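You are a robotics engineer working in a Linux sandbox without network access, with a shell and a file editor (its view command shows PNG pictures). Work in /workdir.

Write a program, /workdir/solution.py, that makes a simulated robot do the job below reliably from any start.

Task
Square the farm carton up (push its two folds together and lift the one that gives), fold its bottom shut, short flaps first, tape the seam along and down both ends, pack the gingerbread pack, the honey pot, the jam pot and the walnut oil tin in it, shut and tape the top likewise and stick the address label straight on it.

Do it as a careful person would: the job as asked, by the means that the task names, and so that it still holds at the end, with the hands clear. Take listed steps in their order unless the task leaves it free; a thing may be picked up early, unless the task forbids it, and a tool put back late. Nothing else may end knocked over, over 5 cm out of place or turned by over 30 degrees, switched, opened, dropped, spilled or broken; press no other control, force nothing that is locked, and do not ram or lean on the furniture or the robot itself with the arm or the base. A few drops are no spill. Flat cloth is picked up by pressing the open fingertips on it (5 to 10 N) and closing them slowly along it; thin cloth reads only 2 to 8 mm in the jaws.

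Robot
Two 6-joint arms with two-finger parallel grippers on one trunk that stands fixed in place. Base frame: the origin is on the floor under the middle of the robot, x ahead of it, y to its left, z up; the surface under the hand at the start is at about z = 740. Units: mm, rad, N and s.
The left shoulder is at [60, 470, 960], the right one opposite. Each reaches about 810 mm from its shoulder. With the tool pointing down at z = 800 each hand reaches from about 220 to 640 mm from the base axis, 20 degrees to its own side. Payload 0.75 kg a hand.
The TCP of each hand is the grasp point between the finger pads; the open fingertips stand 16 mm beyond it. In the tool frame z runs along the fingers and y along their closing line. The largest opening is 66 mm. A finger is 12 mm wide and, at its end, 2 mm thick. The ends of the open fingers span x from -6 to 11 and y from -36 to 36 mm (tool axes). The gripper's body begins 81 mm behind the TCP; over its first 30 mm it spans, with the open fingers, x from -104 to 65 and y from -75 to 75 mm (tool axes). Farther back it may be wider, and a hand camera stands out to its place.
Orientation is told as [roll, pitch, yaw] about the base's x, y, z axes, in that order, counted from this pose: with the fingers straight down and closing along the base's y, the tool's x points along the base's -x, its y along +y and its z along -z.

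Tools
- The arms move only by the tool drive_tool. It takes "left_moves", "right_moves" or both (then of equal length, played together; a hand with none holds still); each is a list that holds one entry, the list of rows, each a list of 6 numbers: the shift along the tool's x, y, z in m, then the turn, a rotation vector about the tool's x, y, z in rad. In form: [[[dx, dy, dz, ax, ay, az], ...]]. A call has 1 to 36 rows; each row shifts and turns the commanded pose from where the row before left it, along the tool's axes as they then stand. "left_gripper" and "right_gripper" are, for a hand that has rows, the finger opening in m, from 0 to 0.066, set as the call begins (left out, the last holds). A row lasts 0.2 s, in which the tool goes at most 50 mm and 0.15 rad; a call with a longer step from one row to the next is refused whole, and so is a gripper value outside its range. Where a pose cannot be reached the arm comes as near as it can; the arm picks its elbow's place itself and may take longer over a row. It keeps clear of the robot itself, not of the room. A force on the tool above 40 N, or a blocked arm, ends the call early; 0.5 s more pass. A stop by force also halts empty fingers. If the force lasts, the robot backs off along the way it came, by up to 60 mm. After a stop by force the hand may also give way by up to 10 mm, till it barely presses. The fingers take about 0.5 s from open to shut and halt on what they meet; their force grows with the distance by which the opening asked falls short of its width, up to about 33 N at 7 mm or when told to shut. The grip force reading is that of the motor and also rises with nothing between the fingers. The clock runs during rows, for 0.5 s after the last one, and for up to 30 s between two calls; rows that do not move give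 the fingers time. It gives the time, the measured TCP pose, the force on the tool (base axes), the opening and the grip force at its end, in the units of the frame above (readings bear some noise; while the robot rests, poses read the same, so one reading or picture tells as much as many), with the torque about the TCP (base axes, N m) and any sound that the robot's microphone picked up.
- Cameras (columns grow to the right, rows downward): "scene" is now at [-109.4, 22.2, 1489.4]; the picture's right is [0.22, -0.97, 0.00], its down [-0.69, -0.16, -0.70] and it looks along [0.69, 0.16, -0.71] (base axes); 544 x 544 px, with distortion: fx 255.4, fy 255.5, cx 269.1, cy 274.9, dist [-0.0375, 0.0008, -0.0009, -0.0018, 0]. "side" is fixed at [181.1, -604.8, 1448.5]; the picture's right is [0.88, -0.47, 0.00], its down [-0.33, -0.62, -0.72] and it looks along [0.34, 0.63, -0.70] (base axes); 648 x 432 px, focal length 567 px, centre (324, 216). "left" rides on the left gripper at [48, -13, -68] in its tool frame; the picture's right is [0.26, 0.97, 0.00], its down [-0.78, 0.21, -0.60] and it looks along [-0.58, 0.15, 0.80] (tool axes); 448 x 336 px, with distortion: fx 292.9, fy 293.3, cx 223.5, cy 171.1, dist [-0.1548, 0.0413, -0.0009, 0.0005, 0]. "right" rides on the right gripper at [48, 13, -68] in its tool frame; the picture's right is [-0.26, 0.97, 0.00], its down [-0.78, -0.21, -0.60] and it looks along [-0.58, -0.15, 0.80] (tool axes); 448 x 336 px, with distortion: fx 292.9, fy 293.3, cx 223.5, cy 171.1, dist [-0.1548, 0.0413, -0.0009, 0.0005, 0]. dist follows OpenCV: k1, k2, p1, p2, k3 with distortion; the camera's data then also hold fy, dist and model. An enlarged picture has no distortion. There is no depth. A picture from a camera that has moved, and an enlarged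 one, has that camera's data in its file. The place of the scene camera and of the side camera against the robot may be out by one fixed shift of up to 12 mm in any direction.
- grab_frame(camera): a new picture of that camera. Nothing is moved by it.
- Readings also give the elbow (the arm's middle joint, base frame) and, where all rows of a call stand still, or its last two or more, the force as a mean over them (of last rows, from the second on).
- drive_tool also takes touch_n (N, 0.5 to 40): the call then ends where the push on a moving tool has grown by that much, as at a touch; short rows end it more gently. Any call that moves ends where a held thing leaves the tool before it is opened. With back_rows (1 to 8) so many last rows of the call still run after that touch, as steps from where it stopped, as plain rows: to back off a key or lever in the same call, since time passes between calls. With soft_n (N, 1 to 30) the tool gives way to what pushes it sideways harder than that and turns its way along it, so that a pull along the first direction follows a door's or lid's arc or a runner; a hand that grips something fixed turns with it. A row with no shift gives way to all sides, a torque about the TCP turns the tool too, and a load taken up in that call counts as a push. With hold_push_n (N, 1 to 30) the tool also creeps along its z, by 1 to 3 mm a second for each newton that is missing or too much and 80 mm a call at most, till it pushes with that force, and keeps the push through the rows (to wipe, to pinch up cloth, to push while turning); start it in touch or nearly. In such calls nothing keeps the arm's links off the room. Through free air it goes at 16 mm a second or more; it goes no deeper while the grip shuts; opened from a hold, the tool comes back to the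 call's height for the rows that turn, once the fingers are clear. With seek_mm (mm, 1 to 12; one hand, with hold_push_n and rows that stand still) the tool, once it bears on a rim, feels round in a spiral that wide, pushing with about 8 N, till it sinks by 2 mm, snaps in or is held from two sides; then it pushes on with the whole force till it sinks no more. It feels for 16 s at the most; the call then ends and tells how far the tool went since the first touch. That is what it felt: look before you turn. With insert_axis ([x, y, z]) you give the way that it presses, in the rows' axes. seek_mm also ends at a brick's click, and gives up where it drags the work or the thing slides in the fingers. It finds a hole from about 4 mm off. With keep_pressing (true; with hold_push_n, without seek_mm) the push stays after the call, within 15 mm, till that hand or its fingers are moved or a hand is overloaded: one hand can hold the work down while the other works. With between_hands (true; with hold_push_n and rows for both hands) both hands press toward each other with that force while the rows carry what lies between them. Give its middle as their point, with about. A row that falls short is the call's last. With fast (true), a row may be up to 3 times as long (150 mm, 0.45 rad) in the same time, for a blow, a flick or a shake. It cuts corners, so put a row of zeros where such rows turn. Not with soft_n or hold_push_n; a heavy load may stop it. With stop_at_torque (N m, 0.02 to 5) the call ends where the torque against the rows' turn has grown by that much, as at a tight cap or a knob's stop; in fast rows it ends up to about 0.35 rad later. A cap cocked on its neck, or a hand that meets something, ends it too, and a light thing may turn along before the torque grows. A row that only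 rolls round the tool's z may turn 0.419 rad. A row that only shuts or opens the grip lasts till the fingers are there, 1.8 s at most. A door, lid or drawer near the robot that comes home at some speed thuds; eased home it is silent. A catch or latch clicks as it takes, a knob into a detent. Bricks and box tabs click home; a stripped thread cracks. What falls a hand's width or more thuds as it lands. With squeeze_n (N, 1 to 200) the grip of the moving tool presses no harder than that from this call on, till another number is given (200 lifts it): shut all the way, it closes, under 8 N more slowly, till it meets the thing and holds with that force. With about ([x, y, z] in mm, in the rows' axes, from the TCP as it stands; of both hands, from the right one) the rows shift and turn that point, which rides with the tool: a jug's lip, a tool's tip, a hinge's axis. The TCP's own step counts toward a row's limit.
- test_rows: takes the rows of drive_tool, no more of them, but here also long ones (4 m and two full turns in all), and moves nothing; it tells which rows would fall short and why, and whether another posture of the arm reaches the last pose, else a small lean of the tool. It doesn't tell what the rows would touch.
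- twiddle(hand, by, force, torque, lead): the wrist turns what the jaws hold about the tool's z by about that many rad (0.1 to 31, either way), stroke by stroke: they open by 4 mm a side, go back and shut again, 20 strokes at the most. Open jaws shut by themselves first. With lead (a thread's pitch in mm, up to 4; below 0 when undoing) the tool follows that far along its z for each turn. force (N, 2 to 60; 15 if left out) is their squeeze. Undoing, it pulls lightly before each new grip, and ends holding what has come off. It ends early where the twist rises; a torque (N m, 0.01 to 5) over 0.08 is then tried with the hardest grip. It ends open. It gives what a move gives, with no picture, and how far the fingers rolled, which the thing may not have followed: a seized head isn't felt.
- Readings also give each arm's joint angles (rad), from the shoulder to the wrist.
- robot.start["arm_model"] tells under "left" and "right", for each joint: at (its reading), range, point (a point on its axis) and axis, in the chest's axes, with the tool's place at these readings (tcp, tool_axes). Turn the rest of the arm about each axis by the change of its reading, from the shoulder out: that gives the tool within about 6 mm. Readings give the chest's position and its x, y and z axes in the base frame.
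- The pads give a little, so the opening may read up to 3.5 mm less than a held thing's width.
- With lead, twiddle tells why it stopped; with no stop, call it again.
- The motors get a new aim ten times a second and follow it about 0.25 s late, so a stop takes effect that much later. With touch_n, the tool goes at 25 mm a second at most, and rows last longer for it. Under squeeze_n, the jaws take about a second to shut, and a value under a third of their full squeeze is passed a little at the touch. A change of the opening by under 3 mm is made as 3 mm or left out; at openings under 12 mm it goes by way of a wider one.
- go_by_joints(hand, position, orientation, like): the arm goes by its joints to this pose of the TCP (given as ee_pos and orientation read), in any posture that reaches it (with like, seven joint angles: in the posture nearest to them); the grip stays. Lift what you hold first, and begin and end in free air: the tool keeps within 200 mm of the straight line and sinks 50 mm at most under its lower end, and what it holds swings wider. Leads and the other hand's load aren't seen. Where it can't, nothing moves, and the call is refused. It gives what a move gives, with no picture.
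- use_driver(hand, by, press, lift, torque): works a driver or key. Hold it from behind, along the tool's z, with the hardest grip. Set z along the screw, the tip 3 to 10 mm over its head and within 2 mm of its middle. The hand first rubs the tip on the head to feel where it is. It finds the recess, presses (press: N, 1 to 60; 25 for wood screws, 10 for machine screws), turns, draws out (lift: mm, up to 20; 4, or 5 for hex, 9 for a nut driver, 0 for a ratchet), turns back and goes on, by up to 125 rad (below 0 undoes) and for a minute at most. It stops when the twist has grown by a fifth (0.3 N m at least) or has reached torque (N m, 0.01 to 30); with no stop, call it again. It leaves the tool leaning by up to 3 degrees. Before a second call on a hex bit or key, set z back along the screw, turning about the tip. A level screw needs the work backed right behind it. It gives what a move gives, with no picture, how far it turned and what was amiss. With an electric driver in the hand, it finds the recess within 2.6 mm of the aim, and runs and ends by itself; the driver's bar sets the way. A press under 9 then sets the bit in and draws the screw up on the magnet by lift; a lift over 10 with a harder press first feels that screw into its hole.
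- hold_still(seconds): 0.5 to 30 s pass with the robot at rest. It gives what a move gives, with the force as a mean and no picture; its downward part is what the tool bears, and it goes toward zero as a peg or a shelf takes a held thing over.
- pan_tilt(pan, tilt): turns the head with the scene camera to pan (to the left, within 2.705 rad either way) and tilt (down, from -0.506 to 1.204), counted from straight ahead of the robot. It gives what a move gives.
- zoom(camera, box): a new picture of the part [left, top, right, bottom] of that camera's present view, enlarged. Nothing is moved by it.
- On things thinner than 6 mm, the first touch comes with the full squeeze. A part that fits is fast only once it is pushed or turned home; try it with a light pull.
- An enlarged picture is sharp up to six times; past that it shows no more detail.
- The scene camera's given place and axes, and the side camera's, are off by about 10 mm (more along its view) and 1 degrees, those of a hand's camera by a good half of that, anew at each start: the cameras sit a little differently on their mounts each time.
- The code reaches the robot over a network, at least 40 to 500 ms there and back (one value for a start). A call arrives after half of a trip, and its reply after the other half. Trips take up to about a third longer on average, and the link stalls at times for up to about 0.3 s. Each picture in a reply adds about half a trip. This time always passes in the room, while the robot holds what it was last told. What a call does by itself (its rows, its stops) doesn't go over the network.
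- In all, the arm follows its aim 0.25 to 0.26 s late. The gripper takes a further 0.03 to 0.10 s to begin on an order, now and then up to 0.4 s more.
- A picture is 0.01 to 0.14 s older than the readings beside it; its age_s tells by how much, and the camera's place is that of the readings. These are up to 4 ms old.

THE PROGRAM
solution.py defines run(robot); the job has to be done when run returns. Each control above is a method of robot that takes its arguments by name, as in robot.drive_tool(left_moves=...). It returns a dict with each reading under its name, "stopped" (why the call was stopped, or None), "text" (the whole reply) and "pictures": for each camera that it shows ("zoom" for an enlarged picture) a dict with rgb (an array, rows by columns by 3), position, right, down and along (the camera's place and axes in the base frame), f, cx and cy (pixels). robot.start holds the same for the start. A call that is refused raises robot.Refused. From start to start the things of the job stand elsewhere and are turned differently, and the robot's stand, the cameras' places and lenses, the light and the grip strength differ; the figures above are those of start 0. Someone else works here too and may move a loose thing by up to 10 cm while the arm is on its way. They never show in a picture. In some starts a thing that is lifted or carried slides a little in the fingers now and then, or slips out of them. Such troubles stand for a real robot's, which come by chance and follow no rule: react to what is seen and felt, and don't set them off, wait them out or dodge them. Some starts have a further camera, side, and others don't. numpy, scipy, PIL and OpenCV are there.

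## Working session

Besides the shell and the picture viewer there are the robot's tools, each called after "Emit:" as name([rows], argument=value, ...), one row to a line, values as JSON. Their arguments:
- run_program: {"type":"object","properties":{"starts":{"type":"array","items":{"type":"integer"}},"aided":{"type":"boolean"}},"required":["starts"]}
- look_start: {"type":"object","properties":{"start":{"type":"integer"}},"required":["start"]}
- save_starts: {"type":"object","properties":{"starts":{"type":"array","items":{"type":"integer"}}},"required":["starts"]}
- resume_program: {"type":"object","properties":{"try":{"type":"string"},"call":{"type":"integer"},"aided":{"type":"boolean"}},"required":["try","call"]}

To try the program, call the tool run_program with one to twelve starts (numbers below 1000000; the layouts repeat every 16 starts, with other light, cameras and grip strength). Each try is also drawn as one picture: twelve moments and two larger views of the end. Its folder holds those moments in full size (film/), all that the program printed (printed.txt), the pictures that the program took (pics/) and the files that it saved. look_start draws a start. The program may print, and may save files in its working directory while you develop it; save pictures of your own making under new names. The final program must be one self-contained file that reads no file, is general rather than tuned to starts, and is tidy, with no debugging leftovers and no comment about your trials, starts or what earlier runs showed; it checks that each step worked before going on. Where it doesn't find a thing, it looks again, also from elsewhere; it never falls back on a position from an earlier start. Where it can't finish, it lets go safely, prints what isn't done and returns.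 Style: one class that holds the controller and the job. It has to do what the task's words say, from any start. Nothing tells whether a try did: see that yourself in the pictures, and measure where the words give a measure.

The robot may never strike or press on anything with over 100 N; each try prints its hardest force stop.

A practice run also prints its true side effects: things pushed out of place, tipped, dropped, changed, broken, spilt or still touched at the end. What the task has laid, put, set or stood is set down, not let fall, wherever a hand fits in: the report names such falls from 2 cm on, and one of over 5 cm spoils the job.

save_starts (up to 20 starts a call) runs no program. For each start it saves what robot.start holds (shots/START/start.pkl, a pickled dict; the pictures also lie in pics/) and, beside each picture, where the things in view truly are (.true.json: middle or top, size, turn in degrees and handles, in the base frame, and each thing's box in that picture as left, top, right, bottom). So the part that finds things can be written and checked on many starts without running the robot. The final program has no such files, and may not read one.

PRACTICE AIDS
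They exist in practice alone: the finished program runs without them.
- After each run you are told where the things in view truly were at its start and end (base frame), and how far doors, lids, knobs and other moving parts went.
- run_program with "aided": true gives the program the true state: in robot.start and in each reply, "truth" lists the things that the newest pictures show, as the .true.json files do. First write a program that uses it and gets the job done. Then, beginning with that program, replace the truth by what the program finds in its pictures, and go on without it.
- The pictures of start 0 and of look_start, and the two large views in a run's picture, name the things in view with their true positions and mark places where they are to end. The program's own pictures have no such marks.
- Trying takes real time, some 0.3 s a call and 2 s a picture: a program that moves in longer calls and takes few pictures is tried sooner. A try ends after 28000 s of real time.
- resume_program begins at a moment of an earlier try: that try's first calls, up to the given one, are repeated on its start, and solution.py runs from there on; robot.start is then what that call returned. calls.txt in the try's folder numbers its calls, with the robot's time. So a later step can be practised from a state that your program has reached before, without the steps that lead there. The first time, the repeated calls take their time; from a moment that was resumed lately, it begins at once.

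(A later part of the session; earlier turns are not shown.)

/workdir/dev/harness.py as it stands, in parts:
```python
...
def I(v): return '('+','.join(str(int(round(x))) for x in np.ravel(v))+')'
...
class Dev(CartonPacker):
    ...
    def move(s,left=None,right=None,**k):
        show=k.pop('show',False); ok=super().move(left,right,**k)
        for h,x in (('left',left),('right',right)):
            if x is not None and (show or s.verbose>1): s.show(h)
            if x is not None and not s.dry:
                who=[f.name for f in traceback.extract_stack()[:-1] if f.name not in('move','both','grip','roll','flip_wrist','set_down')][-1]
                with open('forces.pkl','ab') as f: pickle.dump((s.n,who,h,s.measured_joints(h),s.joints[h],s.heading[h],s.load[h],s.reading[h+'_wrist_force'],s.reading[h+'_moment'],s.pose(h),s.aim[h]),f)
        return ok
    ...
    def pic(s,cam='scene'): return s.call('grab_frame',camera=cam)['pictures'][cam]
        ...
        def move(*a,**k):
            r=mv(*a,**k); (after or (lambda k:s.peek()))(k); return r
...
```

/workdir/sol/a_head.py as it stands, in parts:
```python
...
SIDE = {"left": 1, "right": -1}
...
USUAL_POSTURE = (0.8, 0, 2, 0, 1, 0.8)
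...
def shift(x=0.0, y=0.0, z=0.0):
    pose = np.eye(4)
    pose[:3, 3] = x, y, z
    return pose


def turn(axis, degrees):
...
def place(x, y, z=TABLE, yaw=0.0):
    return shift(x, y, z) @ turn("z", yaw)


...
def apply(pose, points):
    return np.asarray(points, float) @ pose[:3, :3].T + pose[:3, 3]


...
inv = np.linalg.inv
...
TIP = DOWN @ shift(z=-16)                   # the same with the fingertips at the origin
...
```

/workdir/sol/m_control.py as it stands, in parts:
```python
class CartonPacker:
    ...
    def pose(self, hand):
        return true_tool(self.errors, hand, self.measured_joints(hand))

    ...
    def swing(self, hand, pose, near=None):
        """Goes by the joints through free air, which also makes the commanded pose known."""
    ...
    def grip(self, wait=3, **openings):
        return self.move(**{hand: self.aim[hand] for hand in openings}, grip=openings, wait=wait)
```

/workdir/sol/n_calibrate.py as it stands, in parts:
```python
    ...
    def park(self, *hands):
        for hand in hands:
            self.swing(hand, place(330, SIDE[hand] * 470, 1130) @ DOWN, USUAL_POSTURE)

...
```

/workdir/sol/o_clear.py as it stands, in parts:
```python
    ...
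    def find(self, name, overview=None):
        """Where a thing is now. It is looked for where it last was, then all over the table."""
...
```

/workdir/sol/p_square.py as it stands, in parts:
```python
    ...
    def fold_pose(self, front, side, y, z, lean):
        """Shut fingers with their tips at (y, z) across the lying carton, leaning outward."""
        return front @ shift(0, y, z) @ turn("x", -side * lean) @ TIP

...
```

Emit:
resume_program(try="094_start1", call=102, aided=true)

```text
start 1: the program ran to its end; ended at 590 s after 279 calls; force stops 0; side effects: none; picture: runs/097_start1/film.png
truly, at the start (base frame, mm): farm carton middle [450.0, -90.0, 742.0], turned -90.0 degrees; gingerbread pack middle [327.0, 157.0, 761.0], turned 119.0 degrees; farm carton inside top [400.0, -90.0, 823.0], turned -90.0 degrees; honey pot middle [379.0, -433.0, 769.0], turned -105.0 degrees; jam pot middle [498.0, -404.0, 769.0], turned 65.0 degrees; walnut oil tin middle [377.0, 294.0, 774.0], turned -36.0 degrees; address label middle [548.0, 150.0, 815.0], turned -90.0 degrees; farm carton left bottom flap middle [358.0, -60.0, 748.0], turned to 0.0 degrees (shut 90.0, open 0.0); farm carton left wall middle [450.0, -60.0, 748.0], turned to 2.0 degrees (shut 90.0, open 0.0); farm carton front bottom flap middle [354.0, -90.0, 742.0], turned to 0.0 degrees (shut 90.0, open 0.0); farm carton left top flap middle [542.0, -60.0, 748.0], turned to 0.0 degrees (shut 90.0, open 0.0); label feeder middle [581.0, 150.0, 777.0], turned -90.0 degrees; farm carton back bottom flap middle [354.0, -250.0, 751.0], turned to 0.0 degrees (shut 90.0, open 0.0); farm carton back wall middle [450.0, -250.0, 751.0], turned to 178.0 degrees (shut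 90.0, open 0.0); farm carton right wall middle [450.0, -280.0, 745.0], turned to 2.0 degrees (shut 90.0, open 0.0); farm carton back top flap middle [546.0, -250.0, 751.0], turned to 0.0 degrees (shut 90.0, open 0.0)
truly, at the end (base frame, mm): farm carton middle [406.0, -28.0, 742.0], turned -85.0 degrees; gingerbread pack middle [321.0, 381.0, 761.0], turned -179.0 degrees; farm carton inside top [356.0, -33.0, 823.0], turned -85.0 degrees; honey pot middle [350.0, -452.0, 769.0], turned -104.0 degrees; jam pot middle [498.0, -404.0, 769.0], turned 65.0 degrees; walnut oil tin middle [377.0, 294.0, 774.0], turned -36.0 degrees; address label middle [548.0, 150.0, 815.0], turned -90.0 degrees; red tape gun middle [469.0, -563.0, 769.0], turned 5.0 degrees
truly, parts that move: farm carton left bottom flap turns from 90 (shut) to 0 (open) degrees: 0 at the start, 0 to 0 on the way, 0 at the end; farm carton left wall turns from 90 (shut) to 0 (open) degrees: 2 at the start, 2 to 8.5 on the way, 2 at the end; farm carton front bottom flap turns from 90 (shut) to 0 (open) degrees: 0 at the start, 0 to 0.1 on the way, 0.1 at the end; farm carton left top flap turns from 90 (shut) to 0 (open) degrees: 0 at the start, 0 to 0 on the way, -0 at the end; farm carton back bottom flap turns from 90 (shut) to 0 (open) degrees: 0 at the start, 0 to 0.1 on the way, 0.1 at the end; farm carton back wall turns from 90 (shut) to 0 (open) degrees: 178 at the start, 171.5 to 178 on the way, 178 at the end; farm carton right wall turns from 90 (shut) to 0 (open) degrees: 2 at the start, 2 to 8.5 on the way, 2 at the end; farm carton back top flap turns from 90 (shut) to 0 (open) degrees: 0 at the start, 0 to 0.1 on the way, 0.1 at the end
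(20, 14, 3) contact [-272.19    3.55] (16) L [114.31  -0.09] R [-267.98   18.92] 16/2 21/2 28/2
(20, 14, 5.5) contact [-271.14    5.93] (16) L [114.45  -0.42] R [-267.07   23.45] 14/2 21/2 25/8
(20, 14, 8) contact [-270.8     6.71] (14) L [111.61  -0.66] R [-268.85   24.19] 14/2 22/2 29/8
(20, 14, 10) contact [-262.      8.69] (4) L [111.5   -0.34] R [-220.62   29.01] 1/2 2/2 3/2 3/2 4/2 4/2
(10, 14, 3) contact [-272.47    3.83] (18) L [111.91   0.49] R [-271.19   16.94] 15/2 21/2 29/2
(10, 14, 5.5) contact [-269.31    6.45] (16) L [114.41  -0.56] R [-268.71   18.85] 12/2 19/2 29/2
(10, 14, 8) contact [-269.98    8.5 ] (15) L [113.55   0.16] R [-269.03   22.64] 12/2 21/2 27/2
(10, 5, 3) contact [-271.42    5.03] (18) L [113.92  -0.55] R [-270.14   16.27] 14/2 23/2 30/2
(10, 5, 5.5) contact [-270.91    6.02] (15) L [113.93   0.48] R [-269.83   19.21] 13/2 21/2 27/2
(10, 5, 8) contact [-271.06    9.12] (15) L [112.85  -0.08] R [-270.2   21.6] 13/2 22/2 29/2
(20, 5, 5.5) contact [-271.68    6.62] (18) L [111.14   0.34] R [-271.15   18.65] 15/2 21/2 28/2
(2, 5, 5.5) contact [-272.22    7.59] (19) L [112.63  -0.01] R [-271.09   16.89] 13/2 21/2 29/2
(2, -3, 5.5) contact [-272.71    7.74] (19) L [113.34  -0.03] R [-271.78   17.38] 16/2 23/2 30/2
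```

```bash
cd /workdir; cat sol/n_calibrate.py sol/n_watch.py sol/c_fold.py
```

```text
    # ---------------------------------------------------------------- seeing

    def look(self, centre, radius):
        """An enlarged picture of the scene camera round a point, its colours relative to the table's grey."""
        view = true_view(self.errors, self.scene)
        size = view["rgb"].shape[1::-1]
        half = min(int(radius * view["f"] / apply(inv(view["pose"]), centre)[2]), min(size) // 2)
        u, v = np.clip(project(view, centre), half, np.subtract(size, half)).astype(int).tolist()
        picture = self.call("zoom", camera="scene", box=[u - half, v - half, u + half, v + half])["pictures"]["zoom"]
        colours = cv2.GaussianBlur(picture["rgb"].astype(np.float32), (0, 0), 0.7) / self.grey
        return true_view(self.errors, dict(picture, rgb=colours))

    def park(self, *hands):
        for hand in hands:
            self.swing(hand, place(330, SIDE[hand] * 470, 1130) @ DOWN, USUAL_POSTURE)

    def aim_head(self):
        """Turns the head to the table, where it stays, and takes the table's commonest colour as its grey."""
        self.call("pan_tilt", pan=-0.05, tilt=0.9)
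        self.park(*SIDE)
        self.scene = self.call("grab_frame", camera="scene")["pictures"]["scene"]
        picture = self.look((420, 0, TABLE), 500)
        grid = [(x, y, TABLE) for x in range(260, 640, 8) for y in range(-480, 481, 8)]
        u, v = np.clip(project(picture, grid), 0, np.subtract(picture["rgb"].shape[1::-1], 1)).astype(int).T
        colours = np.log(picture["rgb"][v, u] + 1)
        tints = colours - colours.mean(1, keepdims=True)
        alike = [np.linalg.norm(tints - tint, axis=1) < 0.05 for tint in tints[::23]]
        self.grey = np.exp(np.median(colours[max(alike, key=np.sum)], axis=0))

    def match_fingers(self, hand, joints, width, picture, reach):
        """Points on the outline of the fingers (tool frame), the way out and where they are seen; or None."""
        picture, tool, faces = true_view(self.errors, picture), true_tool(self.errors, hand, joints), finger_ends(width)
        *where, normals = outline(picture, apply(tool, faces), 3)
        points = between(faces, *where)
        points, normals = points[points[:, 2] > -12], normals[points[:, 2] > -12]
        pixels, image = project(picture, apply(tool, points)), darkness(picture)
        fingers, play = (points[:, 1] > 0, points[:, 1] < 0), np.ones((1 + reach // 6,) * 2)
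        scores = [shift_scores(image, pixels[finger], normals[finger], reach) for finger in fingers]
        together = sum(cv2.dilate(score, play) for score in scores)
        near = cv2.dilate(np.uint8(together == together.max()), play)
        for finger, score in zip(fingers, scores):
            pixels[finger] += np.subtract(cv2.minMaxLoc(score, near)[3], reach)
        edges = find_edges(image, pixels, normals, 4)
        seen = np.isfinite(edges)
        if together.max() < 1.3 or seen.mean() < 0.6:
            return None
        return points[seen], normals[seen], (pixels + edges[:, None] * normals)[seen]

    def fit_errors(self, views, reach):
        """Fits the errors of the arms and the camera to pictures of the fingers; gives the hands of those that fit."""
        found = [(view, self.match_fingers(*view, reach)) for view in views]
        found = [(*view, *match) for view, match in found if match]

        def misfits(errors):
            return [np.sum((project(true_view(errors, picture), apply(true_tool(errors, hand, joints), points)) - seen)
                           * normals, axis=1) for hand, joints, _, picture, points, normals, seen in found]

        def residuals(scaled):
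            parts = misfits(ERROR_SPREAD @ scaled)
            return np.concatenate([part / np.sqrt(len(part) / 6) for part in parts] + [scaled / 2])

        start = np.linalg.solve(ERROR_SPREAD, self.errors)
        self.errors = ERROR_SPREAD @ least_squares(residuals, start, loss="soft_l1", f_scale=0.7, max_nfev=12).x
        return [view[0] for view, part in zip(found, misfits(self.errors)) if np.median(np.abs(part)) < 2]

    def calibrate(self):
        """Finds how far the arms and the camera are from where they are read, by looking at the fingertips."""
        self.grip(left=66, right=66)
        views = []
        for _ in range(2):
            for hand, side in SIDE.items():
                for x, y, z, lean, pitch, yaw in SHOWING:
                    self.swing(hand, place(x, side * y, z) @ turn("y", pitch) @ turn("x", -side * lean)
                               @ turn("z", -side * yaw) @ TIP, USUAL_POSTURE)
                    picture = self.look(self.pose(hand)[:3, 3], 105)
                    views.append((hand, self.measured_joints(hand), self.width(hand), picture))
                self.park(hand)
            for reach in (150, 30, 6):
                fitting = self.fit_errors(views, reach)
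            self.park(*SIDE)
            if all(fitting.count(hand) >= 6 for hand in SIDE):
                return
        raise Failed("the fingertips can't be made out")

    def evidence(self, picture, *colours):
        """Evidence for these colours; none from the arms, the things on the table or the poster's drawings."""
        rows, columns = np.indices(picture["rgb"].shape[:2])
        pixels = project(self.backdrop, on_level(picture, np.dstack([columns, rows]), TABLE))
        hidden = sample(self.backdrop["drawn"], pixels) > 0
        for hand in SIDE:
            offsets, foot = arm_errors(self.errors, hand)
            frames, tool = arm_frames(hand, self.measured_joints(hand) + offsets)
            arm = paint(picture, np.concatenate([apply(foot @ tool, HAND_COVER), apply(foot @ frames[3], FOREARM_COVER)]))
            hidden |= (arm > 0) & coloured(picture, "grey")
        for name, pose in self.obstacles("poster", "platform", "label").items():
            thing = paint(picture, apply(pose, shape(*(block(*part) for part in BULK[name]))))
            hidden |= (cv2.dilate(thing, np.ones((7, 7))) > 0) & coloured(picture, *colours)
        own = cv2.medianBlur(np.uint8(coloured(picture, *colours)), 3) > 0
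        return evidence_for(picture, own) * ~hidden

    def see_carton(self, **changes):
        """The carton's place, fitted from how it was and the changes that are expected."""
        carton = self.carton._replace(**changes)
        for radius, reach in ((250, 0), (400, 80)):
            picture = self.look(carton_parts(carton).mean((0, 1)), radius)
            evidence = self.evidence(picture, "card", "shaded card", "tape")
            starts = [shift(x, y) @ carton.pose for x in {-reach, 0, reach} for y in {-reach, 0, reach}]
            carton = max((fit_carton(picture, evidence, carton._replace(pose=pose)) for pose in starts),
                         key=lambda fit: fit.match)
            if carton.match > 0.96:
                self.carton = carton
                return carton.pose
        raise Failed(f"the carton isn't seen {carton.posture}")

    def see_gun(self):
        """Finds how the gun lies in the hand."""
        picture = self.look(apply(self.pose("right") @ inv(self.gun_grip), (-140, 20, 0)), 200)
        self.gun_grip, match = fit_gun(picture, self.evidence(picture, "red", "tape"), self.pose("right"), self.gun_grip)
        if match < 0.3:
            raise Failed("the tape gun isn't seen in the hand")

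    def upper_face(self):
        return self.carton.pose @ shift(z=192 if self.carton.posture == "bottom up" else 113)


# The carton's own frame has x along the seam and z toward the end that is worked on. For each way that it
# stands: that frame over its place on the table, and how far the flaps at the other end stand out.
POSTURES = {"on its side": (shift(WALL / 2, 0, 2) @ turn("z", -90) @ turn("x", 90), FLAP),
            "bottom up": (shift(z=FLAP), FLAP),
            "on its end": (shift(WALL / 2, 0, LONG + 3) @ turn("y", -90), 2),
            "upright": (shift(z=2), 2)}

# The flaps: left, right, far and near. Their angles count inward from straight.
FLAP_HINGES = [turn("z", yaw) @ shift(out, 0, z) for yaw, out, z in
               ((90, WIDE + 2, WALL + 2), (-90, WIDE + 2, WALL + 2), (0, LONG + 1.5, WALL - 2), (180, LONG + 1.5, WALL - 2))]
FLAP_SHAPES = [block(-1.5, 1.5, -half, half, 0, FLAP) for half in (LONG, LONG, WIDE - 2, WIDE - 2)]
OPEN, SPLAYED, SHUT = (0, 0, 0, 0), (-50, -50, 0, 0), (90, 90, 90, 90)
Carton = namedtuple("Carton", "posture pose corner flaps match")


def carton_parts(carton):
    """The body and the four flaps; `corner` is the angle between the walls."""
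    frame, legs = POSTURES[carton.posture]
    skew = np.eye(4)
    skew[:2, 1] = cos(carton.corner), sin(carton.corner)
    parts = [block(-LONG - 2.5, LONG + 2.5, -WIDE - 3, WIDE + 3, -legs, WALL + 1)]
    parts += [apply(hinge @ turn("y", -angle), flap) for hinge, flap, angle in zip(FLAP_HINGES, FLAP_SHAPES, carton.flaps)]
    return apply(carton.pose @ frame @ skew @ shift(y=(WIDE + 2) * (carton.posture == "on its side")), parts)


def fit_carton(picture, evidence, carton):
    """Fits the place, the skew and the flaps in turn. What the outline doesn't show stays as it was expected."""
    expected, area = carton, paint(picture, carton_parts(carton)).sum()

    def placed(numbers):
        return carton._replace(pose=place(*numbers[:2], TABLE, numbers[2]), corner=[*numbers, carton.corner][3])

    def worth(flaps):
        mask = paint(picture, carton_parts(carton._replace(flaps=flaps)))
        return evidence[mask > 0].sum() - area * 2e-5 * np.abs(np.subtract(flaps, expected.flaps)).sum()

    limp = POSTURES[carton.posture][1] == FLAP and min(carton.flaps[2:]) < 80
    for count, size in ((3, 2), (3 + limp, 0.5), (3 + limp, 0.15)):
        start = (*carton.pose[:2, 3], yaw_of(carton.pose), carton.corner)[:count]
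        carton = placed(fit_shape(picture, evidence, lambda numbers: carton_parts(placed(numbers)), start,
                                  np.array([12, 12, 6, 8][:count]), (size,))[0])
        for i in range(4):
            angles = carton.flaps[i] + np.arange(-30, 31) * 2 * size
            carton = carton._replace(flaps=max(((*carton.flaps[:i], angle, *carton.flaps[i + 1:])
                                                for angle in angles.clip(-100, 90)), key=worth))
    mask = paint(picture, carton_parts(carton)) > 0
    patches = cv2.connectedComponents(np.uint8(evidence > 0.5))[1]
    joined = (patches > 0) & np.isin(patches, patches[mask])
    wrong = (joined & ~mask).sum() + (mask & (evidence < -0.8)).sum()
    return carton._replace(match=1 - wrong / max(1, joined.sum()))


# The red and the orange parts of the tape gun, from its roller: the handle, the roll, and the tape round the roller.
GUN_PARTS = shape(block(-292, -160, 24, 46, -17, 17), drum(-106, 61, 56, -24, 24),
                  np.concatenate([drum(0, 0, 12.5, -24, 24), block(-70, -68, 80, 82, -24, 24)]))


def fit_gun(picture, evidence, tool, grip):
    """The tool's pose in the frame of the gun that it holds: the gun may have turned and slid from `grip`."""
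    def moved(numbers):
        pivot, twist, along, across = numbers
        handle = shift(*grip[:3, 3])
        return handle @ shift(along, 0, across) @ turn("y", pivot) @ turn("z", twist) @ inv(handle) @ grip

    def parts_of(numbers):
        return apply(tool @ inv(moved(numbers)), GUN_PARTS)

    numbers, covered = fit_shape(picture, evidence, parts_of, np.zeros(4), np.array([4, 4, 8, 6]), (1, 0.5, 0.15))
    return moved(numbers), covered / max(1, paint(picture, parts_of(numbers)).sum())
```

```bash
cd /workdir; dev/b 1 <<'E'
def run(robot):
    d=Dev(robot,'094_start1','room')
    if d.dry: d.things['flat carton']=place(400,-100)
    def trial(ll,lean,z,roll=0,lz=-4):
        flat=d.find('flat carton'); front=flat@shift(d.along,81)
        L=lambda y,z: front@shift(0,y,z)@turn('x',-ll)@turn('z',roll)@TIP
        R=lambda y,z,l=lean: d.fold_pose(front,-1,y,z,l)
        tip=lambda h: apply(inv(front)@d.pose(h),(0,0,16))
        ang=lambda h: np.degrees(np.arcsin(-SIDE[h]*(inv(front)@d.pose(h))[1,2]))
        F=lambda: -d.reading['right_wrist_force'][1]
        lw=lambda: (d.pic(),[t['now'] if 'back' not in k else 180-t['now'] for k,t in d.seen.items() if k.endswith('wall')]+[0])[1][0]
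        ly=118 if roll else 114
        d.swing('left',L(122,100),USUAL_POSTURE); d.swing('right',R(-288,100),USUAL_POSTURE)
        d.move(L(ly,22),R(-282,22),grip={'left':0,'right':0},step=25)
        d.move(L(ly,lz),R(-282,-4),step=5,wait=1); z0=tip('right')[2]; zl=tip('left')[2]
        c=z0+z
        for y in (-282,-278,-274,-270,-266):
            d.move(right=R(y,c),step=4); c+=np.clip(z0+z-tip('right')[2],-2,2)*0.8
        d.move(right=R(-263,c),step=3,wait=1); a=tip('right')-(0,0,z0); f=F()
        log=[]
        for y in range(-260,-215,5):
            d.move(right=R(y,c+20),step=4,wait=1); log.append((F(),lw()))
            if F()>30 or log[-1][1]>4 or tip('right')[1]>-255: break
        print((ll,lean,z,roll),a[1:].round(1),'L',(tip('left')-(0,0,zl))[1:].round(1),I(ang('left')),'R',tip('right')[1:].round(1),I(ang('right')),' '.join('%d/%.0f'%x for x in log))
        d.move(right=[R(-262,c+15),R(-268,c+6),R(-284,c+4)],step=5)
        d.move(L(124,60),R(-288,60),step=15); d.park(*SIDE)
    for a in [(l,r,5.5) for l in (24,28,32) for r in (14,19,24)]+[(17,r,5.5,90) for r in (14,19,24)]+[(28,28,5.5),(24,19,3),(28,24,3)]:
        try: trial(*a)
        except Stopped as e: print(a,e); d.move(shift(z=80)@d.aim['left'],shift(z=80)@d.aim['right']); d.park(*SIDE)
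E
```

```text
dry ok
resume 094_start1 102
```

Emit:
resume_program(try="094_start1", call=102, aided=true)

```text
start 1: the program ran to its end; ended at 811 s after 469 calls; force stops 0; side effects: none; picture: runs/098_start1/film.png
truly, at the start (base frame, mm): farm carton middle [450.0, -90.0, 742.0], turned -90.0 degrees; gingerbread pack middle [327.0, 157.0, 761.0], turned 119.0 degrees; farm carton inside top [400.0, -90.0, 823.0], turned -90.0 degrees; honey pot middle [379.0, -433.0, 769.0], turned -105.0 degrees; jam pot middle [498.0, -404.0, 769.0], turned 65.0 degrees; walnut oil tin middle [377.0, 294.0, 774.0], turned -36.0 degrees; address label middle [548.0, 150.0, 815.0], turned -90.0 degrees; farm carton left bottom flap middle [358.0, -60.0, 748.0], turned to 0.0 degrees (shut 90.0, open 0.0); farm carton left wall middle [450.0, -60.0, 748.0], turned to 2.0 degrees (shut 90.0, open 0.0); farm carton front bottom flap middle [354.0, -90.0, 742.0], turned to 0.0 degrees (shut 90.0, open 0.0); farm carton left top flap middle [542.0, -60.0, 748.0], turned to 0.0 degrees (shut 90.0, open 0.0); label feeder middle [581.0, 150.0, 777.0], turned -90.0 degrees; farm carton back bottom flap middle [354.0, -250.0, 751.0], turned to 0.0 degrees (shut 90.0, open 0.0); farm carton back wall middle [450.0, -250.0, 751.0], turned to 178.0 degrees (shut 90.0, open 0.0); farm carton right wall middle [450.0, -280.0, 745.0], turned to 2.0 degrees (shut 90.0, open 0.0); farm carton back top flap middle [546.0, -250.0, 751.0], turned to 0.0 degrees (shut 90.0, open 0.0)
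truly, at the end (base frame, mm): farm carton middle [398.0, -156.0, 759.0], turned -81.0 degrees; gingerbread pack middle [321.0, 381.0, 761.0], turned -179.0 degrees; farm carton inside top [346.0, -152.0, 839.0], turned -81.0 degrees; honey pot middle [350.0, -452.0, 769.0], turned -104.0 degrees; jam pot middle [500.0, -407.0, 769.0], turned 64.0 degrees; walnut oil tin middle [377.0, 294.0, 774.0], turned -36.0 degrees; address label middle [548.0, 150.0, 815.0], turned -90.0 degrees; farm carton right bottom flap middle [336.0, -356.0, 789.0], turned to 0.0 degrees (shut 90.0, open 0.0); farm carton back bottom flap middle [327.0, -326.0, 791.0], turned to 0.2 degrees (shut 90.0, open 0.0); farm carton right wall middle [427.0, -341.0, 790.0], turned to 2.0 degrees (shut 90.0, open 0.0); farm carton back wall middle [422.0, -311.0, 792.0], turned to 178.0 degrees (shut 90.0, open 0.0); red tape gun middle [481.0, -563.0, 769.0], turned 4.0 degrees; farm carton back top flap middle [517.0, -295.0, 793.0], turned to -0.4 degrees (shut 90.0, open 0.0)
truly, parts that move: farm carton left bottom flap turns from 90 (shut) to 0 (open) degrees: 0 at the start, -0.1 to 0 on the way, -0 at the end; farm carton left wall turns from 90 (shut) to 0 (open) degrees: 2 at the start, 2 to 8.6 on the way, 2 at the end; farm carton front bottom flap turns from 90 (shut) to 0 (open) degrees: 0 at the start, 0 to 0.4 on the way, 0.2 at the end; farm carton left top flap turns from 90 (shut) to 0 (open) degrees: 0 at the start, -0.5 to 0 on the way, 0 at the end; farm carton back bottom flap turns from 90 (shut) to 0 (open) degrees: 0 at the start, 0 to 0.2 on the way, 0.2 at the end; farm carton back wall turns from 90 (shut) to 0 (open) degrees: 178 at the start, 171.4 to 178 on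 the way, 178 at the end; farm carton right wall turns from 90 (shut) to 0 (open) degrees: 2 at the start, 2 to 8.6 on the way, 2 at the end; farm carton back top flap turns from 90 (shut) to 0 (open) degrees: 0 at the start, -0.8 to 0 on the way, -0.4 at the end
(24, 14, 5.5, 0) [-271.2    4.5] L [111.3   0.1] (24) R [-269.8   21.2] (12) 11/2 16/2 22/2 27/2 30/8
(24, 19, 5.5, 0) [-273.2    5.8] L [113.9  -0.6] (24) R [-267.4   22.2] (17) 11/2 16/2 20/2 26/2 28/2 30/2
(24, 24, 5.5, 0) [-272.5    6. ] L [114.8  -0.6] (24) R [-266.8   23.1] (22) 11/2 16/2 20/2 23/2 27/9
(28, 14, 5.5, 0) [-273.5    6.8] L [107.2   0.2] (29) R [-266.3   30.6] (12) 9/2 12/2 17/2 20/2 24/2 27/2 29/2 32/2
(28, 19, 5.5, 0) [-267.8    5.5] L [106.7   1.4] (29) R [-259.5   31.5] (17) 5/2 9/2 12/2 15/2 20/2 23/2 27/2 27/2 31/2
(28, 24, 5.5, 0) [-263.     5.6] L [106.5   0.6] (29) R [-257.2   34.9] (22) 3/2 7/2 9/2 14/2 16/2 20/2 23/2 27/2 29/2
(32, 14, 5.5, 0) [-272.3    5.8] L [107.9   0.5] (33) R [-266.2   31.3] (12) 8/2 12/2 15/2 19/2 23/2 25/2 28/2 31/2
(32, 19, 5.5, 0) [-268.1    5.3] L [107.1   0.7] (33) R [-259.7   33. ] (17) 5/2 9/2 12/2 14/2 19/2 23/2 26/2 28/2 31/2
(32, 24, 5.5, 0) [-262.9    6.1] L [106.5   0.9] (33) R [-257.7   34.3] (22) 2/2 6/2 9/2 14/2 16/2 20/2 23/2 25/2 29/2
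(17, 14, 5.5, 90) [-270.9    7. ] L [115.9   0.4] (18) R [-262.3   31.9] (12) 7/2 10/2 14/2 17/2 20/2 24/2 26/2 27/2 32/2
(17, 19, 5.5, 90) [-269.6    6. ] L [114.7   0.5] (18) R [-260.5   31.2] (17) 5/2 9/2 13/2 15/2 18/2 23/2 25/2 27/2 29/2
(17, 24, 5.5, 90) [-263.     6.3] L [114.5  -0.1] (18) R [-255.2   35.4] (22) 1/2 6/2 9/2 13/2 15/2 19/2 21/2 25/2 27/2
(28, 28, 5.5, 0) [-262.4    4.9] L [107.4  -0.6] (29) R [-257.7   41.6] (25) 3/2 6/2 10/2 13/2 17/2 20/2 22/2 25/2 28/2
(24, 19, 3, 0) [-269.1    3.7] L [107.5   0.5] (25) R [-261.6   29.2] (17) 5/2 9/2 13/2 15/2 17/2 22/2 24/2 27/2 30/2
(28, 24, 3, 0) [-263.5    2.6] L [107.6  -0.2] (29) R [-257.    30.6] (22) 2/2 7/2 10/2 12/2 15/2 18/2 21/2 24/2 27/2
```

```bash
cd /workdir
dev/b 1 <<'E'
def run(robot):
    d=Dev(robot,'094_start1','room')
    if d.dry: d.things['flat carton']=place(400,-100)
    front=d.find('flat carton')@shift(d.along,81)
    tip=lambda h: apply(inv(front)@d.pose(h),(0,0,16))
    R=lambda y,z,l=22: d.fold_pose(front,-1,y,z,l)
    d.swing('right',R(-288,100),USUAL_POSTURE); d.grip(right=0)
    for y in (-284,-262,-200,-80,20):
        d.move(right=R(y,25),step=25); o=[]
        for z in ((2,-3,-8) if y<-280 else (11,6,1)):
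            d.move(right=R(y,z),step=4,wait=1); o.append('%.1f/%d'%(tip('right')[2],d.reading['right_wrist_force'][2]))
        print(y,*o); d.move(right=R(y,25),step=10)
    d.move(right=R(20,90)); d.park('right')
    def trial(ll,roll,lean,z,lz=-4):
        flat=d.find('flat carton'); front=flat@shift(d.along,81)
        L=lambda y,z: front@shift(0,y,z)@turn('x',-ll)@turn('z',roll)@TIP
        R=lambda y,z,l=lean: d.fold_pose(front,-1,y,z,l)
        tip=lambda h: apply(inv(front)@d.pose(h),(0,0,16))
        ang=lambda h: np.degrees(np.arcsin(-SIDE[h]*(inv(front)@d.pose(h))[1,2]))
        F=lambda: -d.reading['right_wrist_force'][1]
        lw=lambda: (d.pic(),[t['now'] if 'back' not in k else 180-t['now'] for k,t in d.seen.items() if k.endswith('wall')]+[0])[1][0]
        ly=120 if roll else 114
        d.swing('left',L(122,100),USUAL_POSTURE); d.swing('right',R(-288,100),USUAL_POSTURE)
        d.move(L(ly,22),R(-282,22),grip={'left':0,'right':0},step=25)
        d.move(L(ly,lz),R(-282,-4),step=5,wait=1); z0=tip('right')[2]; zl=tip('left')[2]
        c=z0+z
        for y in (-282,-278,-274,-270,-266):
            d.move(right=R(y,c),step=4); c+=np.clip(z0+z-tip('right')[2],-2,2)*0.8
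        d.move(right=R(-262,c),step=3,wait=1); a=tip('right')-(0,0,z0); f=F()
        log=[]
        for y in range(-259,-215,5):
            d.move(right=R(y,c+20),step=4,wait=1); log.append((F(),lw()))
            if F()>30 or log[-1][1]>4 or tip('right')[1]>-252: break
        print((ll,roll,lean,z),a[1:].round(1),'L',(tip('left')-(0,0,zl))[1:].round(1),I(d.reading['left_wrist_force'][1]),'R',tip('right')[1:].round(1),' '.join('%d/%.0f'%x for x in log))
        d.move(right=[R(-260,c+10),R(-262,c,5),R(-268,c,5),R(-284,c,5)],step=5)
        d.move(L(128,60),R(-288,60,5),step=15); d.park(*SIDE)
    for a in [(l,roll,r,z) for r,z in ((14,5.5),(32,5.5),(32,7.5)) for l,roll in ((20,90),(20,-90),(45,0))]:
        try: trial(*a)
        except Stopped as e: print(a,e); d.move(shift(z=80)@d.aim['left'],shift(z=80)@d.aim['right']); d.park(*SIDE)
E
```

```text
dry ok
resume 094_start1 102
```

Emit:
resume_program(try="094_start1", call=102, aided=true)

```text
start 1: the program ran to its end; ended at 548 s after 249 calls; force stops 0; side effects: none; picture: runs/099_start1/film.png
truly, at the start (base frame, mm): farm carton middle [450.0, -90.0, 742.0], turned -90.0 degrees; gingerbread pack middle [327.0, 157.0, 761.0], turned 119.0 degrees; farm carton inside top [400.0, -90.0, 823.0], turned -90.0 degrees; honey pot middle [379.0, -433.0, 769.0], turned -105.0 degrees; jam pot middle [498.0, -404.0, 769.0], turned 65.0 degrees; walnut oil tin middle [377.0, 294.0, 774.0], turned -36.0 degrees; address label middle [548.0, 150.0, 815.0], turned -90.0 degrees; farm carton left bottom flap middle [358.0, -60.0, 748.0], turned to 0.0 degrees (shut 90.0, open 0.0); farm carton left wall middle [450.0, -60.0, 748.0], turned to 2.0 degrees (shut 90.0, open 0.0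); farm carton front bottom flap middle [354.0, -90.0, 742.0], turned to 0.0 degrees (shut 90.0, open 0.0); farm carton left top flap middle [542.0, -60.0, 748.0], turned to 0.0 degrees (shut 90.0, open 0.0); label feeder middle [581.0, 150.0, 777.0], turned -90.0 degrees; farm carton back bottom flap middle [354.0, -250.0, 751.0], turned to 0.0 degrees (shut 90.0, open 0.0); farm carton back wall middle [450.0, -250.0, 751.0], turned to 178.0 degrees (shut 90.0, open 0.0); farm carton right wall middle [450.0, -280.0, 745.0], turned to 2.0 degrees (shut 90.0, open 0.0); farm carton back top flap middle [546.0, -250.0, 751.0], turned to 0.0 degrees (shut 90.0, open 0.0)
truly, at the end (base frame, mm): farm carton middle [408.0, -19.0, 742.0], turned -89.0 degrees; gingerbread pack middle [321.0, 381.0, 761.0], turned -179.0 degrees; farm carton inside top [358.0, -19.0, 824.0], turned -89.0 degrees; honey pot middle [350.0, -452.0, 769.0], turned -104.0 degrees; jam pot middle [498.0, -404.0, 769.0], turned 65.0 degrees; walnut oil tin middle [377.0, 294.0, 774.0], turned -36.0 degrees; address label middle [548.0, 150.0, 815.0], turned -90.0 degrees; red tape gun middle [469.0, -563.0, 769.0], turned 5.0 degrees
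truly, parts that move: farm carton left bottom flap turns from 90 (shut) to 0 (open) degrees: 0 at the start, 0 to 0 on the way, 0 at the end; farm carton left wall turns from 90 (shut) to 0 (open) degrees: 2 at the start, 2 to 8.6 on the way, 2 at the end; farm carton front bottom flap turns from 90 (shut) to 0 (open) degrees: 0 at the start, 0 to 0.4 on the way, 0.4 at the end; farm carton left top flap turns from 90 (shut) to 0 (open) degrees: 0 at the start, -0.4 to 0.7 on the way, 0.6 at the end; farm carton back bottom flap turns from 90 (shut) to 0 (open) degrees: 0 at the start, 0 to 0 on the way, 0 at the end; farm carton back wall turns from 90 (shut) to 0 (open) degrees: 178 at the start, 171.4 to 178 on the way, 178 at the end; farm carton right wall turns from 90 (shut) to 0 (open) degrees: 2 at the start, 2 to 8.6 on the way, 2 at the end; farm carton back top flap turns from 90 (shut) to 0 (open) degrees: 0 at the start, -0.1 to 0 on the way, -0.1 at the end
-284 0.8/4 -0.8/15 -0.8/29
-262 10.5/5 7.0/6 6.7/16
-200 11.2/4 9.2/8 9.0/16
-80 12.5/3 12.0/10 12.3/15
20 14.0/4 9.5/5 9.5/11
(20, 90, 14, 5.5) [-270.1    5.9] L [120.8  -0.3] (15) R [-267.3   23. ] 11/2 16/2 22/2 25/8
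(20, -90, 14, 5.5) [-265.6    4.2] L [118.7  -0.1] (11) R [-263.3   23.4] 6/2 11/2 16/2 21/8
(45, 0, 14, 5.5) [-270.4    3.4] L [111.3  -0.8] (12) R [-269.1   20. ] 10/2 15/2 21/2 25/2 28/2 32/2
(20, 90, 32, 5.5) [-269.6    5.3] L [121.5  -0.1] (15) R [-266.9   21.7] 8/2 14/2 18/2 23/2 27/8
(20, -90, 32, 5.5) [-264.1    5. ] L [120.8   0.5] (16) R [-262.    21.5] 5/2 9/2 15/2 20/2 24/2 26/2 29/2 32/2
(45, 0, 32, 5.5) [-270.4    5.5] L [114.9  -0. ] (16) R [-266.4   22.1] 11/2 15/2 19/2 23/2 26/2 30/2
(20, 90, 32, 7.5) [-270.8    4.6] L [121.6   0.3] (14) R [-266.4   23.5] 10/2 16/2 19/2 23/9
(20, -90, 32, 7.5) [-265.6    6.6] L [118.7  -0.5] (7) R [-262.9   25.8] 5/2 13/3 19/8
(45, 0, 32, 7.5) [-270.     5.3] L [111.6   0.8] (13) R [-268.4   22.5] 10/2 18/8
```

```bash
cd /workdir
cat sol/o_clear.py sol/d_room.py
```

```text
    def views(self):
        """Pictures of the table: the whole, its halves, and at last what the hands' cameras see of it."""
        yield self.look((430, -50, TABLE), 720)
        for y in (250, -300):
            yield self.look((430, y, TABLE), 430)

    def look_closely(self, name, pose):
        parts = apply(pose, LOOKS[name][1]).reshape(-1, 3)
        picture = self.look((parts.min(0) + parts.max(0)) / 2, 70 + 0.7 * np.ptp(parts, axis=0).max())
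        return find_thing(picture, name, pose)

    def find(self, name, overview=None):
        """Where a thing is now. It is looked for where it last was, then all over the table."""
        pose, match = self.look_closely(name, self.things[name]) if name in self.things else (None, 0)
        for picture in itertools.chain([overview] * (overview is not None), self.views()) if match < 0.75 else ():
            pose, match = find_thing(picture, name)
            if match > 0.5:
                pose, match = self.look_closely(name, pose)
            if match >= 0.75:
                break
        if match < 0.75:
            raise Failed(f"the {name} can't be found")
        self.things[name] = pose
        return pose

    def survey(self):
        overview = next(self.views())
        for name in LOOKS:
            self.find(name, overview)
        poster = apply(self.things["poster"], LOOKS["poster"][1])
        picture = self.look(poster.mean((0, 1)), 330)
        drawn = cv2.dilate(np.uint8(coloured(picture, "card", "tape", "red")), np.ones((5, 5))) & paint(picture, poster)
        self.backdrop = dict(picture, drawn=drawn.astype(np.float32), rgb=None, tint=None)

    def obstacles(self, *but):
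        return {name: pose for name, pose in self.things.items() if name in BULK and name not in but}

    def can_follow(self, hand, poses, near=USUAL_POSTURE):
        """Whether the hand can go through these poses, with something to spare in each joint."""
        joints = None
        for a, b in zip(poses, poses[1:] or poses):
            for share in np.linspace(0, 1, 2 + int(np.linalg.norm(rotation_vector(inv(a) @ b)) / 0.3)):
                after = self.solve(hand, blend(a, b, share), near if joints is None else joints, 0.15)
                if after is None or after[2] < 0.5 or joints is not None and np.abs(after - joints).max() > 0.9:
                    return False
                joints = after
        return True

    # ---------------------------------------------------------------- making room

    def holds(self, name, pitches, any_side=False):
        """Ways to hold a thing from above, as tool poses in the thing's frame."""
        size = GOODS[name][1]
        step = 15 if size[0] == size[1] else 90 if any_side and size[0] < 55 else 180
        return [turn("z", yaw) @ shift(z=size[2] - 2) @ turn("y", pitch) @ DOWN @ shift(-2)
                for pitch in pitches for yaw in range(0, 360, step)]

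    def grasp_room(self, name, grasp):
        """The room round the open hand at a grasp, or less than none if it can't get there."""
        if not self.can_follow(GOODS[name][0], [shift(z=HOVER) @ grasp, grasp]):
            return -np.inf
        return gap(apply(grasp, hand_points(66)), self.obstacles(name))

    def pick(self, name, choose):
        """Lifts a thing by the hold that `choose` gives for its pose, and gives that hold."""
        hand, size, squeeze = GOODS[name][:3]
        for _ in range(5):
            pose = self.find(name)
            hold = choose(pose)
            grasp = pose @ hold
            self.swing(hand, shift(z=HOVER) @ grasp, USUAL_POSTURE)
            self.move(**{hand: shift(z=55) @ grasp}, grip={hand: 66})
            seen, match = self.look_closely(name, pose)
            if match < 0.6 or distance(seen, pose) > 7:
                self.move(**{hand: shift(z=HOVER) @ grasp})
                self.park(hand)
                continue
            with suppress(Stopped):
                self.move(**{hand: grasp}, step=12)
                self.move(**{hand: grasp}, grip={hand: 0}, wait=6, squeeze_n=squeeze)
                if abs(self.width(hand) + 2 - size[int(abs(hold[1, 1]) > 0.7)]) < 7:
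                    self.move(**{hand: [shift(z=45) @ grasp, shift(z=HOVER) @ grasp]}, step=22)
                    return hold
            self.grip(**{hand: 66})
            self.move(**{hand: shift(z=HOVER) @ grasp})
            self.park(hand)
        raise Failed(f"the {name} can't be picked up")

    def set_down(self, hand, grasp):
        self.move(**{hand: shift(z=14) @ grasp}, step=16)
        self.move(**{hand: shift(z=-3) @ grasp}, step=5, wait=1)
        self.move(**{hand: grasp}, grip={hand: min(66, self.width(hand) + 12)}, wait=3, squeeze_n=200)

    def move_aside(self, name, keep_clear):
        """Sets a thing down where it is out of the way and within easy reach."""
        hand, size = GOODS[name][:2]
        picture, others = next(self.views()), self.obstacles(name)
        bare = coloured(picture, "grey") | (paint(picture, apply(self.things[name], shape(block(*BULK[name][0])))) > 0)
        body, chosen = lattice(*BULK[name][0]), []

        def is_free(spot):
            return (gap(keep_clear, {name: spot}) > 15 and gap(apply(spot, body), others) > 30
                    and bare[paint(picture, apply(spot, shape(drum(0, 0, size[0] / 2 + 10, 0, 0)))) > 0].mean() > 0.8
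                    and self.packing_holds(name, spot, BOX_SPOT, 15))

        def choose(pose):
            spots = [place(x, SIDE[hand] * y, TABLE, yaw) for x in range(300, 560, 25) for y in range(180, 640, 25)
                     for yaw in (range(0, 360, 45) if size[0] != size[1] else [yaw_of(pose)])]
            spots.sort(key=lambda spot: distance(spot, pose) + distance(spot, place(340, SIDE[hand] * 330))
                       + abs(wrap(yaw_of(spot) - yaw_of(pose))) / 3)
            holds = [(self.grasp_room(name, pose @ hold), hold) for hold in self.holds(name, (0, -15, 15, -30, 30, -45, 45), True)]
            holds = [hold for room, hold in holds if room >= min(15, max(room for room, _ in holds)) and room > -5]
            for spot in filter(is_free, spots) if holds else ():
                for hold in holds:
                    if (self.grasp_room(name, spot @ hold) > 10 and self.can_follow(
                            hand, [shift(z=HOVER) @ pose @ hold, shift(z=HOVER) @ spot @ hold])):
                        chosen.append(spot)
                        return hold
            raise Failed(f"the {name} can't be moved aside")

        hold = self.pick(name, choose)
        grasp = chosen[-1] @ hold
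        with suppress(Stopped):
            self.move(**{hand: shift(z=HOVER) @ grasp})
            self.set_down(hand, grasp)
            self.move(**{hand: [grasp @ shift(z=-26), shift(z=HOVER) @ grasp]}, step=22)
            self.things[name] = chosen[-1]
        self.park(hand)
        self.find(name)

    def work_points(self, flat, along):
        """The room needed to square the carton up at `flat`, with the hands at `along` on its folds."""
        hands = [self.fold_pose(flat @ shift(along), side, y, 0, lean) for side, y, lean in ((1, 206, 35), (-1, -208, 30))]
        return np.concatenate([apply(flat, FLAT_POINTS), swept(hands, hand_points())])

    def plan_work(self, flat):
        """Where to square the carton up, clear of what has to stay put, and where to push on its folds."""
        fixed = self.obstacles(*GOODS)

        def cost(plan):
            goal, along = plan
            (x, y), points = goal[:2, 3], self.work_points(*plan)
            return (20 * max(0, 12 - gap(points, fixed)) + 2 * max(0, 400 - x) + max(0, x - 400) + abs(along + 10)
                    + 0.5 * abs(y + 100) + 0.2 * distance(goal, flat) + 3 * abs(yaw_of(goal))
                    + sum(20 for name in GOODS if gap(points, {name: self.things[name]}) < 10))

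        return min(((place(x, y, TABLE, yaw), along) for x in range(360, 425, 8) for y in range(-150, -9, 14)
                    for yaw in (-5, 0, 5) for along in (-40, -10, 20)), key=cost)

    def plan_drag(self, flat, goal):
        """Poses from `flat` to `goal`, on the least bent way that keeps clear of what has to stay put."""
        fixed = self.obstacles(*GOODS)
        count = 1 + int(abs(wrap(yaw_of(goal) - yaw_of(flat))) / 8 + distance(goal, flat) / 60)

        def way(bend):
            return [shift(*np.multiply(bend, np.sin(np.pi * share) ** 0.5)) @ blend(flat, goal, share)
                    for share in np.linspace(0, 1, count + 1)[1:-1]] + [goal]

        return way(min(((x, y) for x in range(-120, 1, 20) for y in range(-100, 101, 25)), key=lambda bend:
                       np.hypot(*bend) + 20 * max(0, 12 - gap(swept(way(bend), FLAT_POINTS), fixed))))

    def drag(self, way):
        """Presses on the flat carton with both hands' fingertips and slides it along."""
        def tips(hand, spot, z=11.0):
            return [shift(*apply(pose, (*spot, z))) @ turn("x", -SIDE[hand] * 20) @ TIP for pose in way]

        def works(hand, spot):
            return (self.can_follow(hand, [shift(z=HOVER) @ tips(hand, spot)[0]] + tips(hand, spot))
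                    and gap(swept(tips(hand, spot), hand_points()), self.obstacles()) > 12)

        spots = [(x, y) for x in range(-100, 101, 25) for y in (-150, -110, -70, -30, 0, 60, 105, 150)]
        chosen = {hand: next((spot for spot in sorted(spots, key=lambda spot: -min(
            side * pose[1, 3] for pose in tips(hand, spot))) if works(hand, spot)), None) for hand, side in SIDE.items()}
        if None in chosen.values():
            raise Failed("the flat carton is out of reach")
        left, right = (tips(hand, chosen[hand]) for hand in SIDE)
        if min(a[1, 3] - b[1, 3] for a, b in zip(left, right)) < 120:
            raise Failed("the flat carton is out of reach")
        self.swing("left", shift(z=HOVER) @ left[0], USUAL_POSTURE)
        self.swing("right", shift(z=HOVER) @ right[0], USUAL_POSTURE)
        self.move(shift(z=20) @ left[0], shift(z=20) @ right[0], grip={"left": 0, "right": 0})
        self.move(shift(z=-DRAG) @ left[0], shift(z=-DRAG) @ right[0], step=6, wait=1)
        self.move([shift(z=-DRAG) @ pose for pose in left], [shift(z=-DRAG) @ pose for pose in right], step=12, wait=1)
        self.move([shift(z=z) @ left[-1] for z in (20, HOVER)], [shift(z=z) @ right[-1] for z in (20, HOVER)], step=20)
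        self.park(*SIDE)

    def make_room(self):
        """Brings the flat carton to where both hands can work on it, and the goods out of the way."""
        goal, along = self.plan_work(self.things["flat carton"])
        needed = min(6, gap(self.work_points(goal, along), self.obstacles(*GOODS)) - 4)
        for _ in range(12):
            flat = self.find("flat carton")
            there = (distance(flat, goal) < 20 and abs(wrap(yaw_of(flat) - yaw_of(goal))) < 4 and flat[0, 3] > goal[0, 3] - 6
                     and gap(self.work_points(flat, along), self.obstacles(*GOODS)) > needed)
            way = [flat] if there else [flat] + self.plan_drag(flat, goal)
            keep_clear = np.concatenate([swept(way[1:] or way, FLAT_POINTS), self.work_points(way[-1], along), self.later_points()])
            crowded = [name for name in GOODS if gap(keep_clear, {name: self.things[name]}) < 10
                       or not self.packing_holds(name, self.things[name], BOX_SPOT)]
            for name in sorted(crowded, key=lambda name: gap(keep_clear, {name: self.things[name]})):
                self.move_aside(name, np.concatenate([keep_clear, apply(flat, FLAT_POINTS)]))
            if there and not crowded:
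                return flat, along
            if not crowded:
                self.drag([pose for pose in way if abs(wrap(yaw_of(pose) - yaw_of(flat))) < 48])
        raise Failed("the flat carton can't be brought within reach")

    def later_points(self):
        """The room needed for the standing carton and at the tape gun's handle."""
        grasp = self.gun_handle(self.things["tape gun"] @ GUN_ROLLER)
        return np.concatenate([apply(shift(z=TABLE), lattice(200, 520, -200, 150, 30, 30)), apply(grasp, hand_points(66))])


# The room that things take up, as blocks about their poses on the table.
BULK = {name: [(-size[0] / 2, size[0] / 2, -size[1] / 2, size[1] / 2, -20, size[2])] for name, (_, size, *_) in GOODS.items()}
BULK.update({
    "tape gun": [(-153, -20, -30, 0, -20, 48), (-21, 91, -45, 66, -20, 58), (60, 155, -63, -20, -20, 58)],
    "label": [(-26, 92, -60, 60, -20, 75), (-50, 50, -32, 32, 70, 76)],
    "poster": [(max(0, z) / 2 - 4, 185, -210, 210, z - 20, z + 20) for z in range(0, 270, 20)],
    "platform": [(-300, 180, -620, 620, 75, 93)],
})


def lattice(x0, x1, y0, y1, z0, z1, spacing=22):
    axes = [np.linspace(a, b, int(np.ceil((b - a) / spacing)) + 1) for a, b in ((x0, x1), (y0, y1), (z0, z1))]
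    return np.stack(np.meshgrid(*axes), -1).reshape(-1, 3)


def hand_points(opening=0.0):
    """Points all over a hand, in the tool frame: the fingers, their rail, and the cameras on either side."""
    fingers = [(x * (6 + 0.3 * back), side * (opening / 2 + 1 + y * 0.4 * back), 16 - back)
               for back in range(0, 80, 15) for x in (-1, 0, 1) for y in (0, 1) for side in (1, -1)]
    return np.concatenate([fingers, lattice(-20, 20, -77, 77, -103, -73), lattice(38, 66, -25, 25, -92, -62),
                           lattice(-115, -60, -22, 22, -142, -95)])


def gap(points, things):
    """How far the nearest of the points is from the things (name: pose); below 0 if it is inside."""
    nearest = np.inf
    for name, pose in things.items():
        blocks = np.array(BULK[name], float)
        local = apply(inv(pose), points).reshape(-1, 1, 3)
        beyond = np.maximum(blocks[:, ::2] - local, local - blocks[:, 1::2])
        nearest = min(nearest, (np.linalg.norm(beyond.clip(0), axis=2) + beyond.max(2).clip(None, 0)).min())
    return nearest


def swept(poses, points):
    return np.concatenate([apply(pose, points) for pose in poses])


def distance(a, b):
    return np.linalg.norm(a[:3, 3] - b[:3, 3])


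FLAT_POINTS = lattice(-136, 136, -190, 190, 5, 5)

# More than enough to cover a hand (tool frame) and a forearm (frame of its roll joint) in a picture.
HAND_COVER = shape(block(-25, 25, -45, 45, -75, 16), block(-28, 28, -82, 82, -108, -68),
                   block(-120, 70, -30, 30, -150, -60), block(-42, 42, -42, 42, -240, -100))
FOREARM_COVER = shape(block(-42, 42, -42, 42, -330, 30))
```

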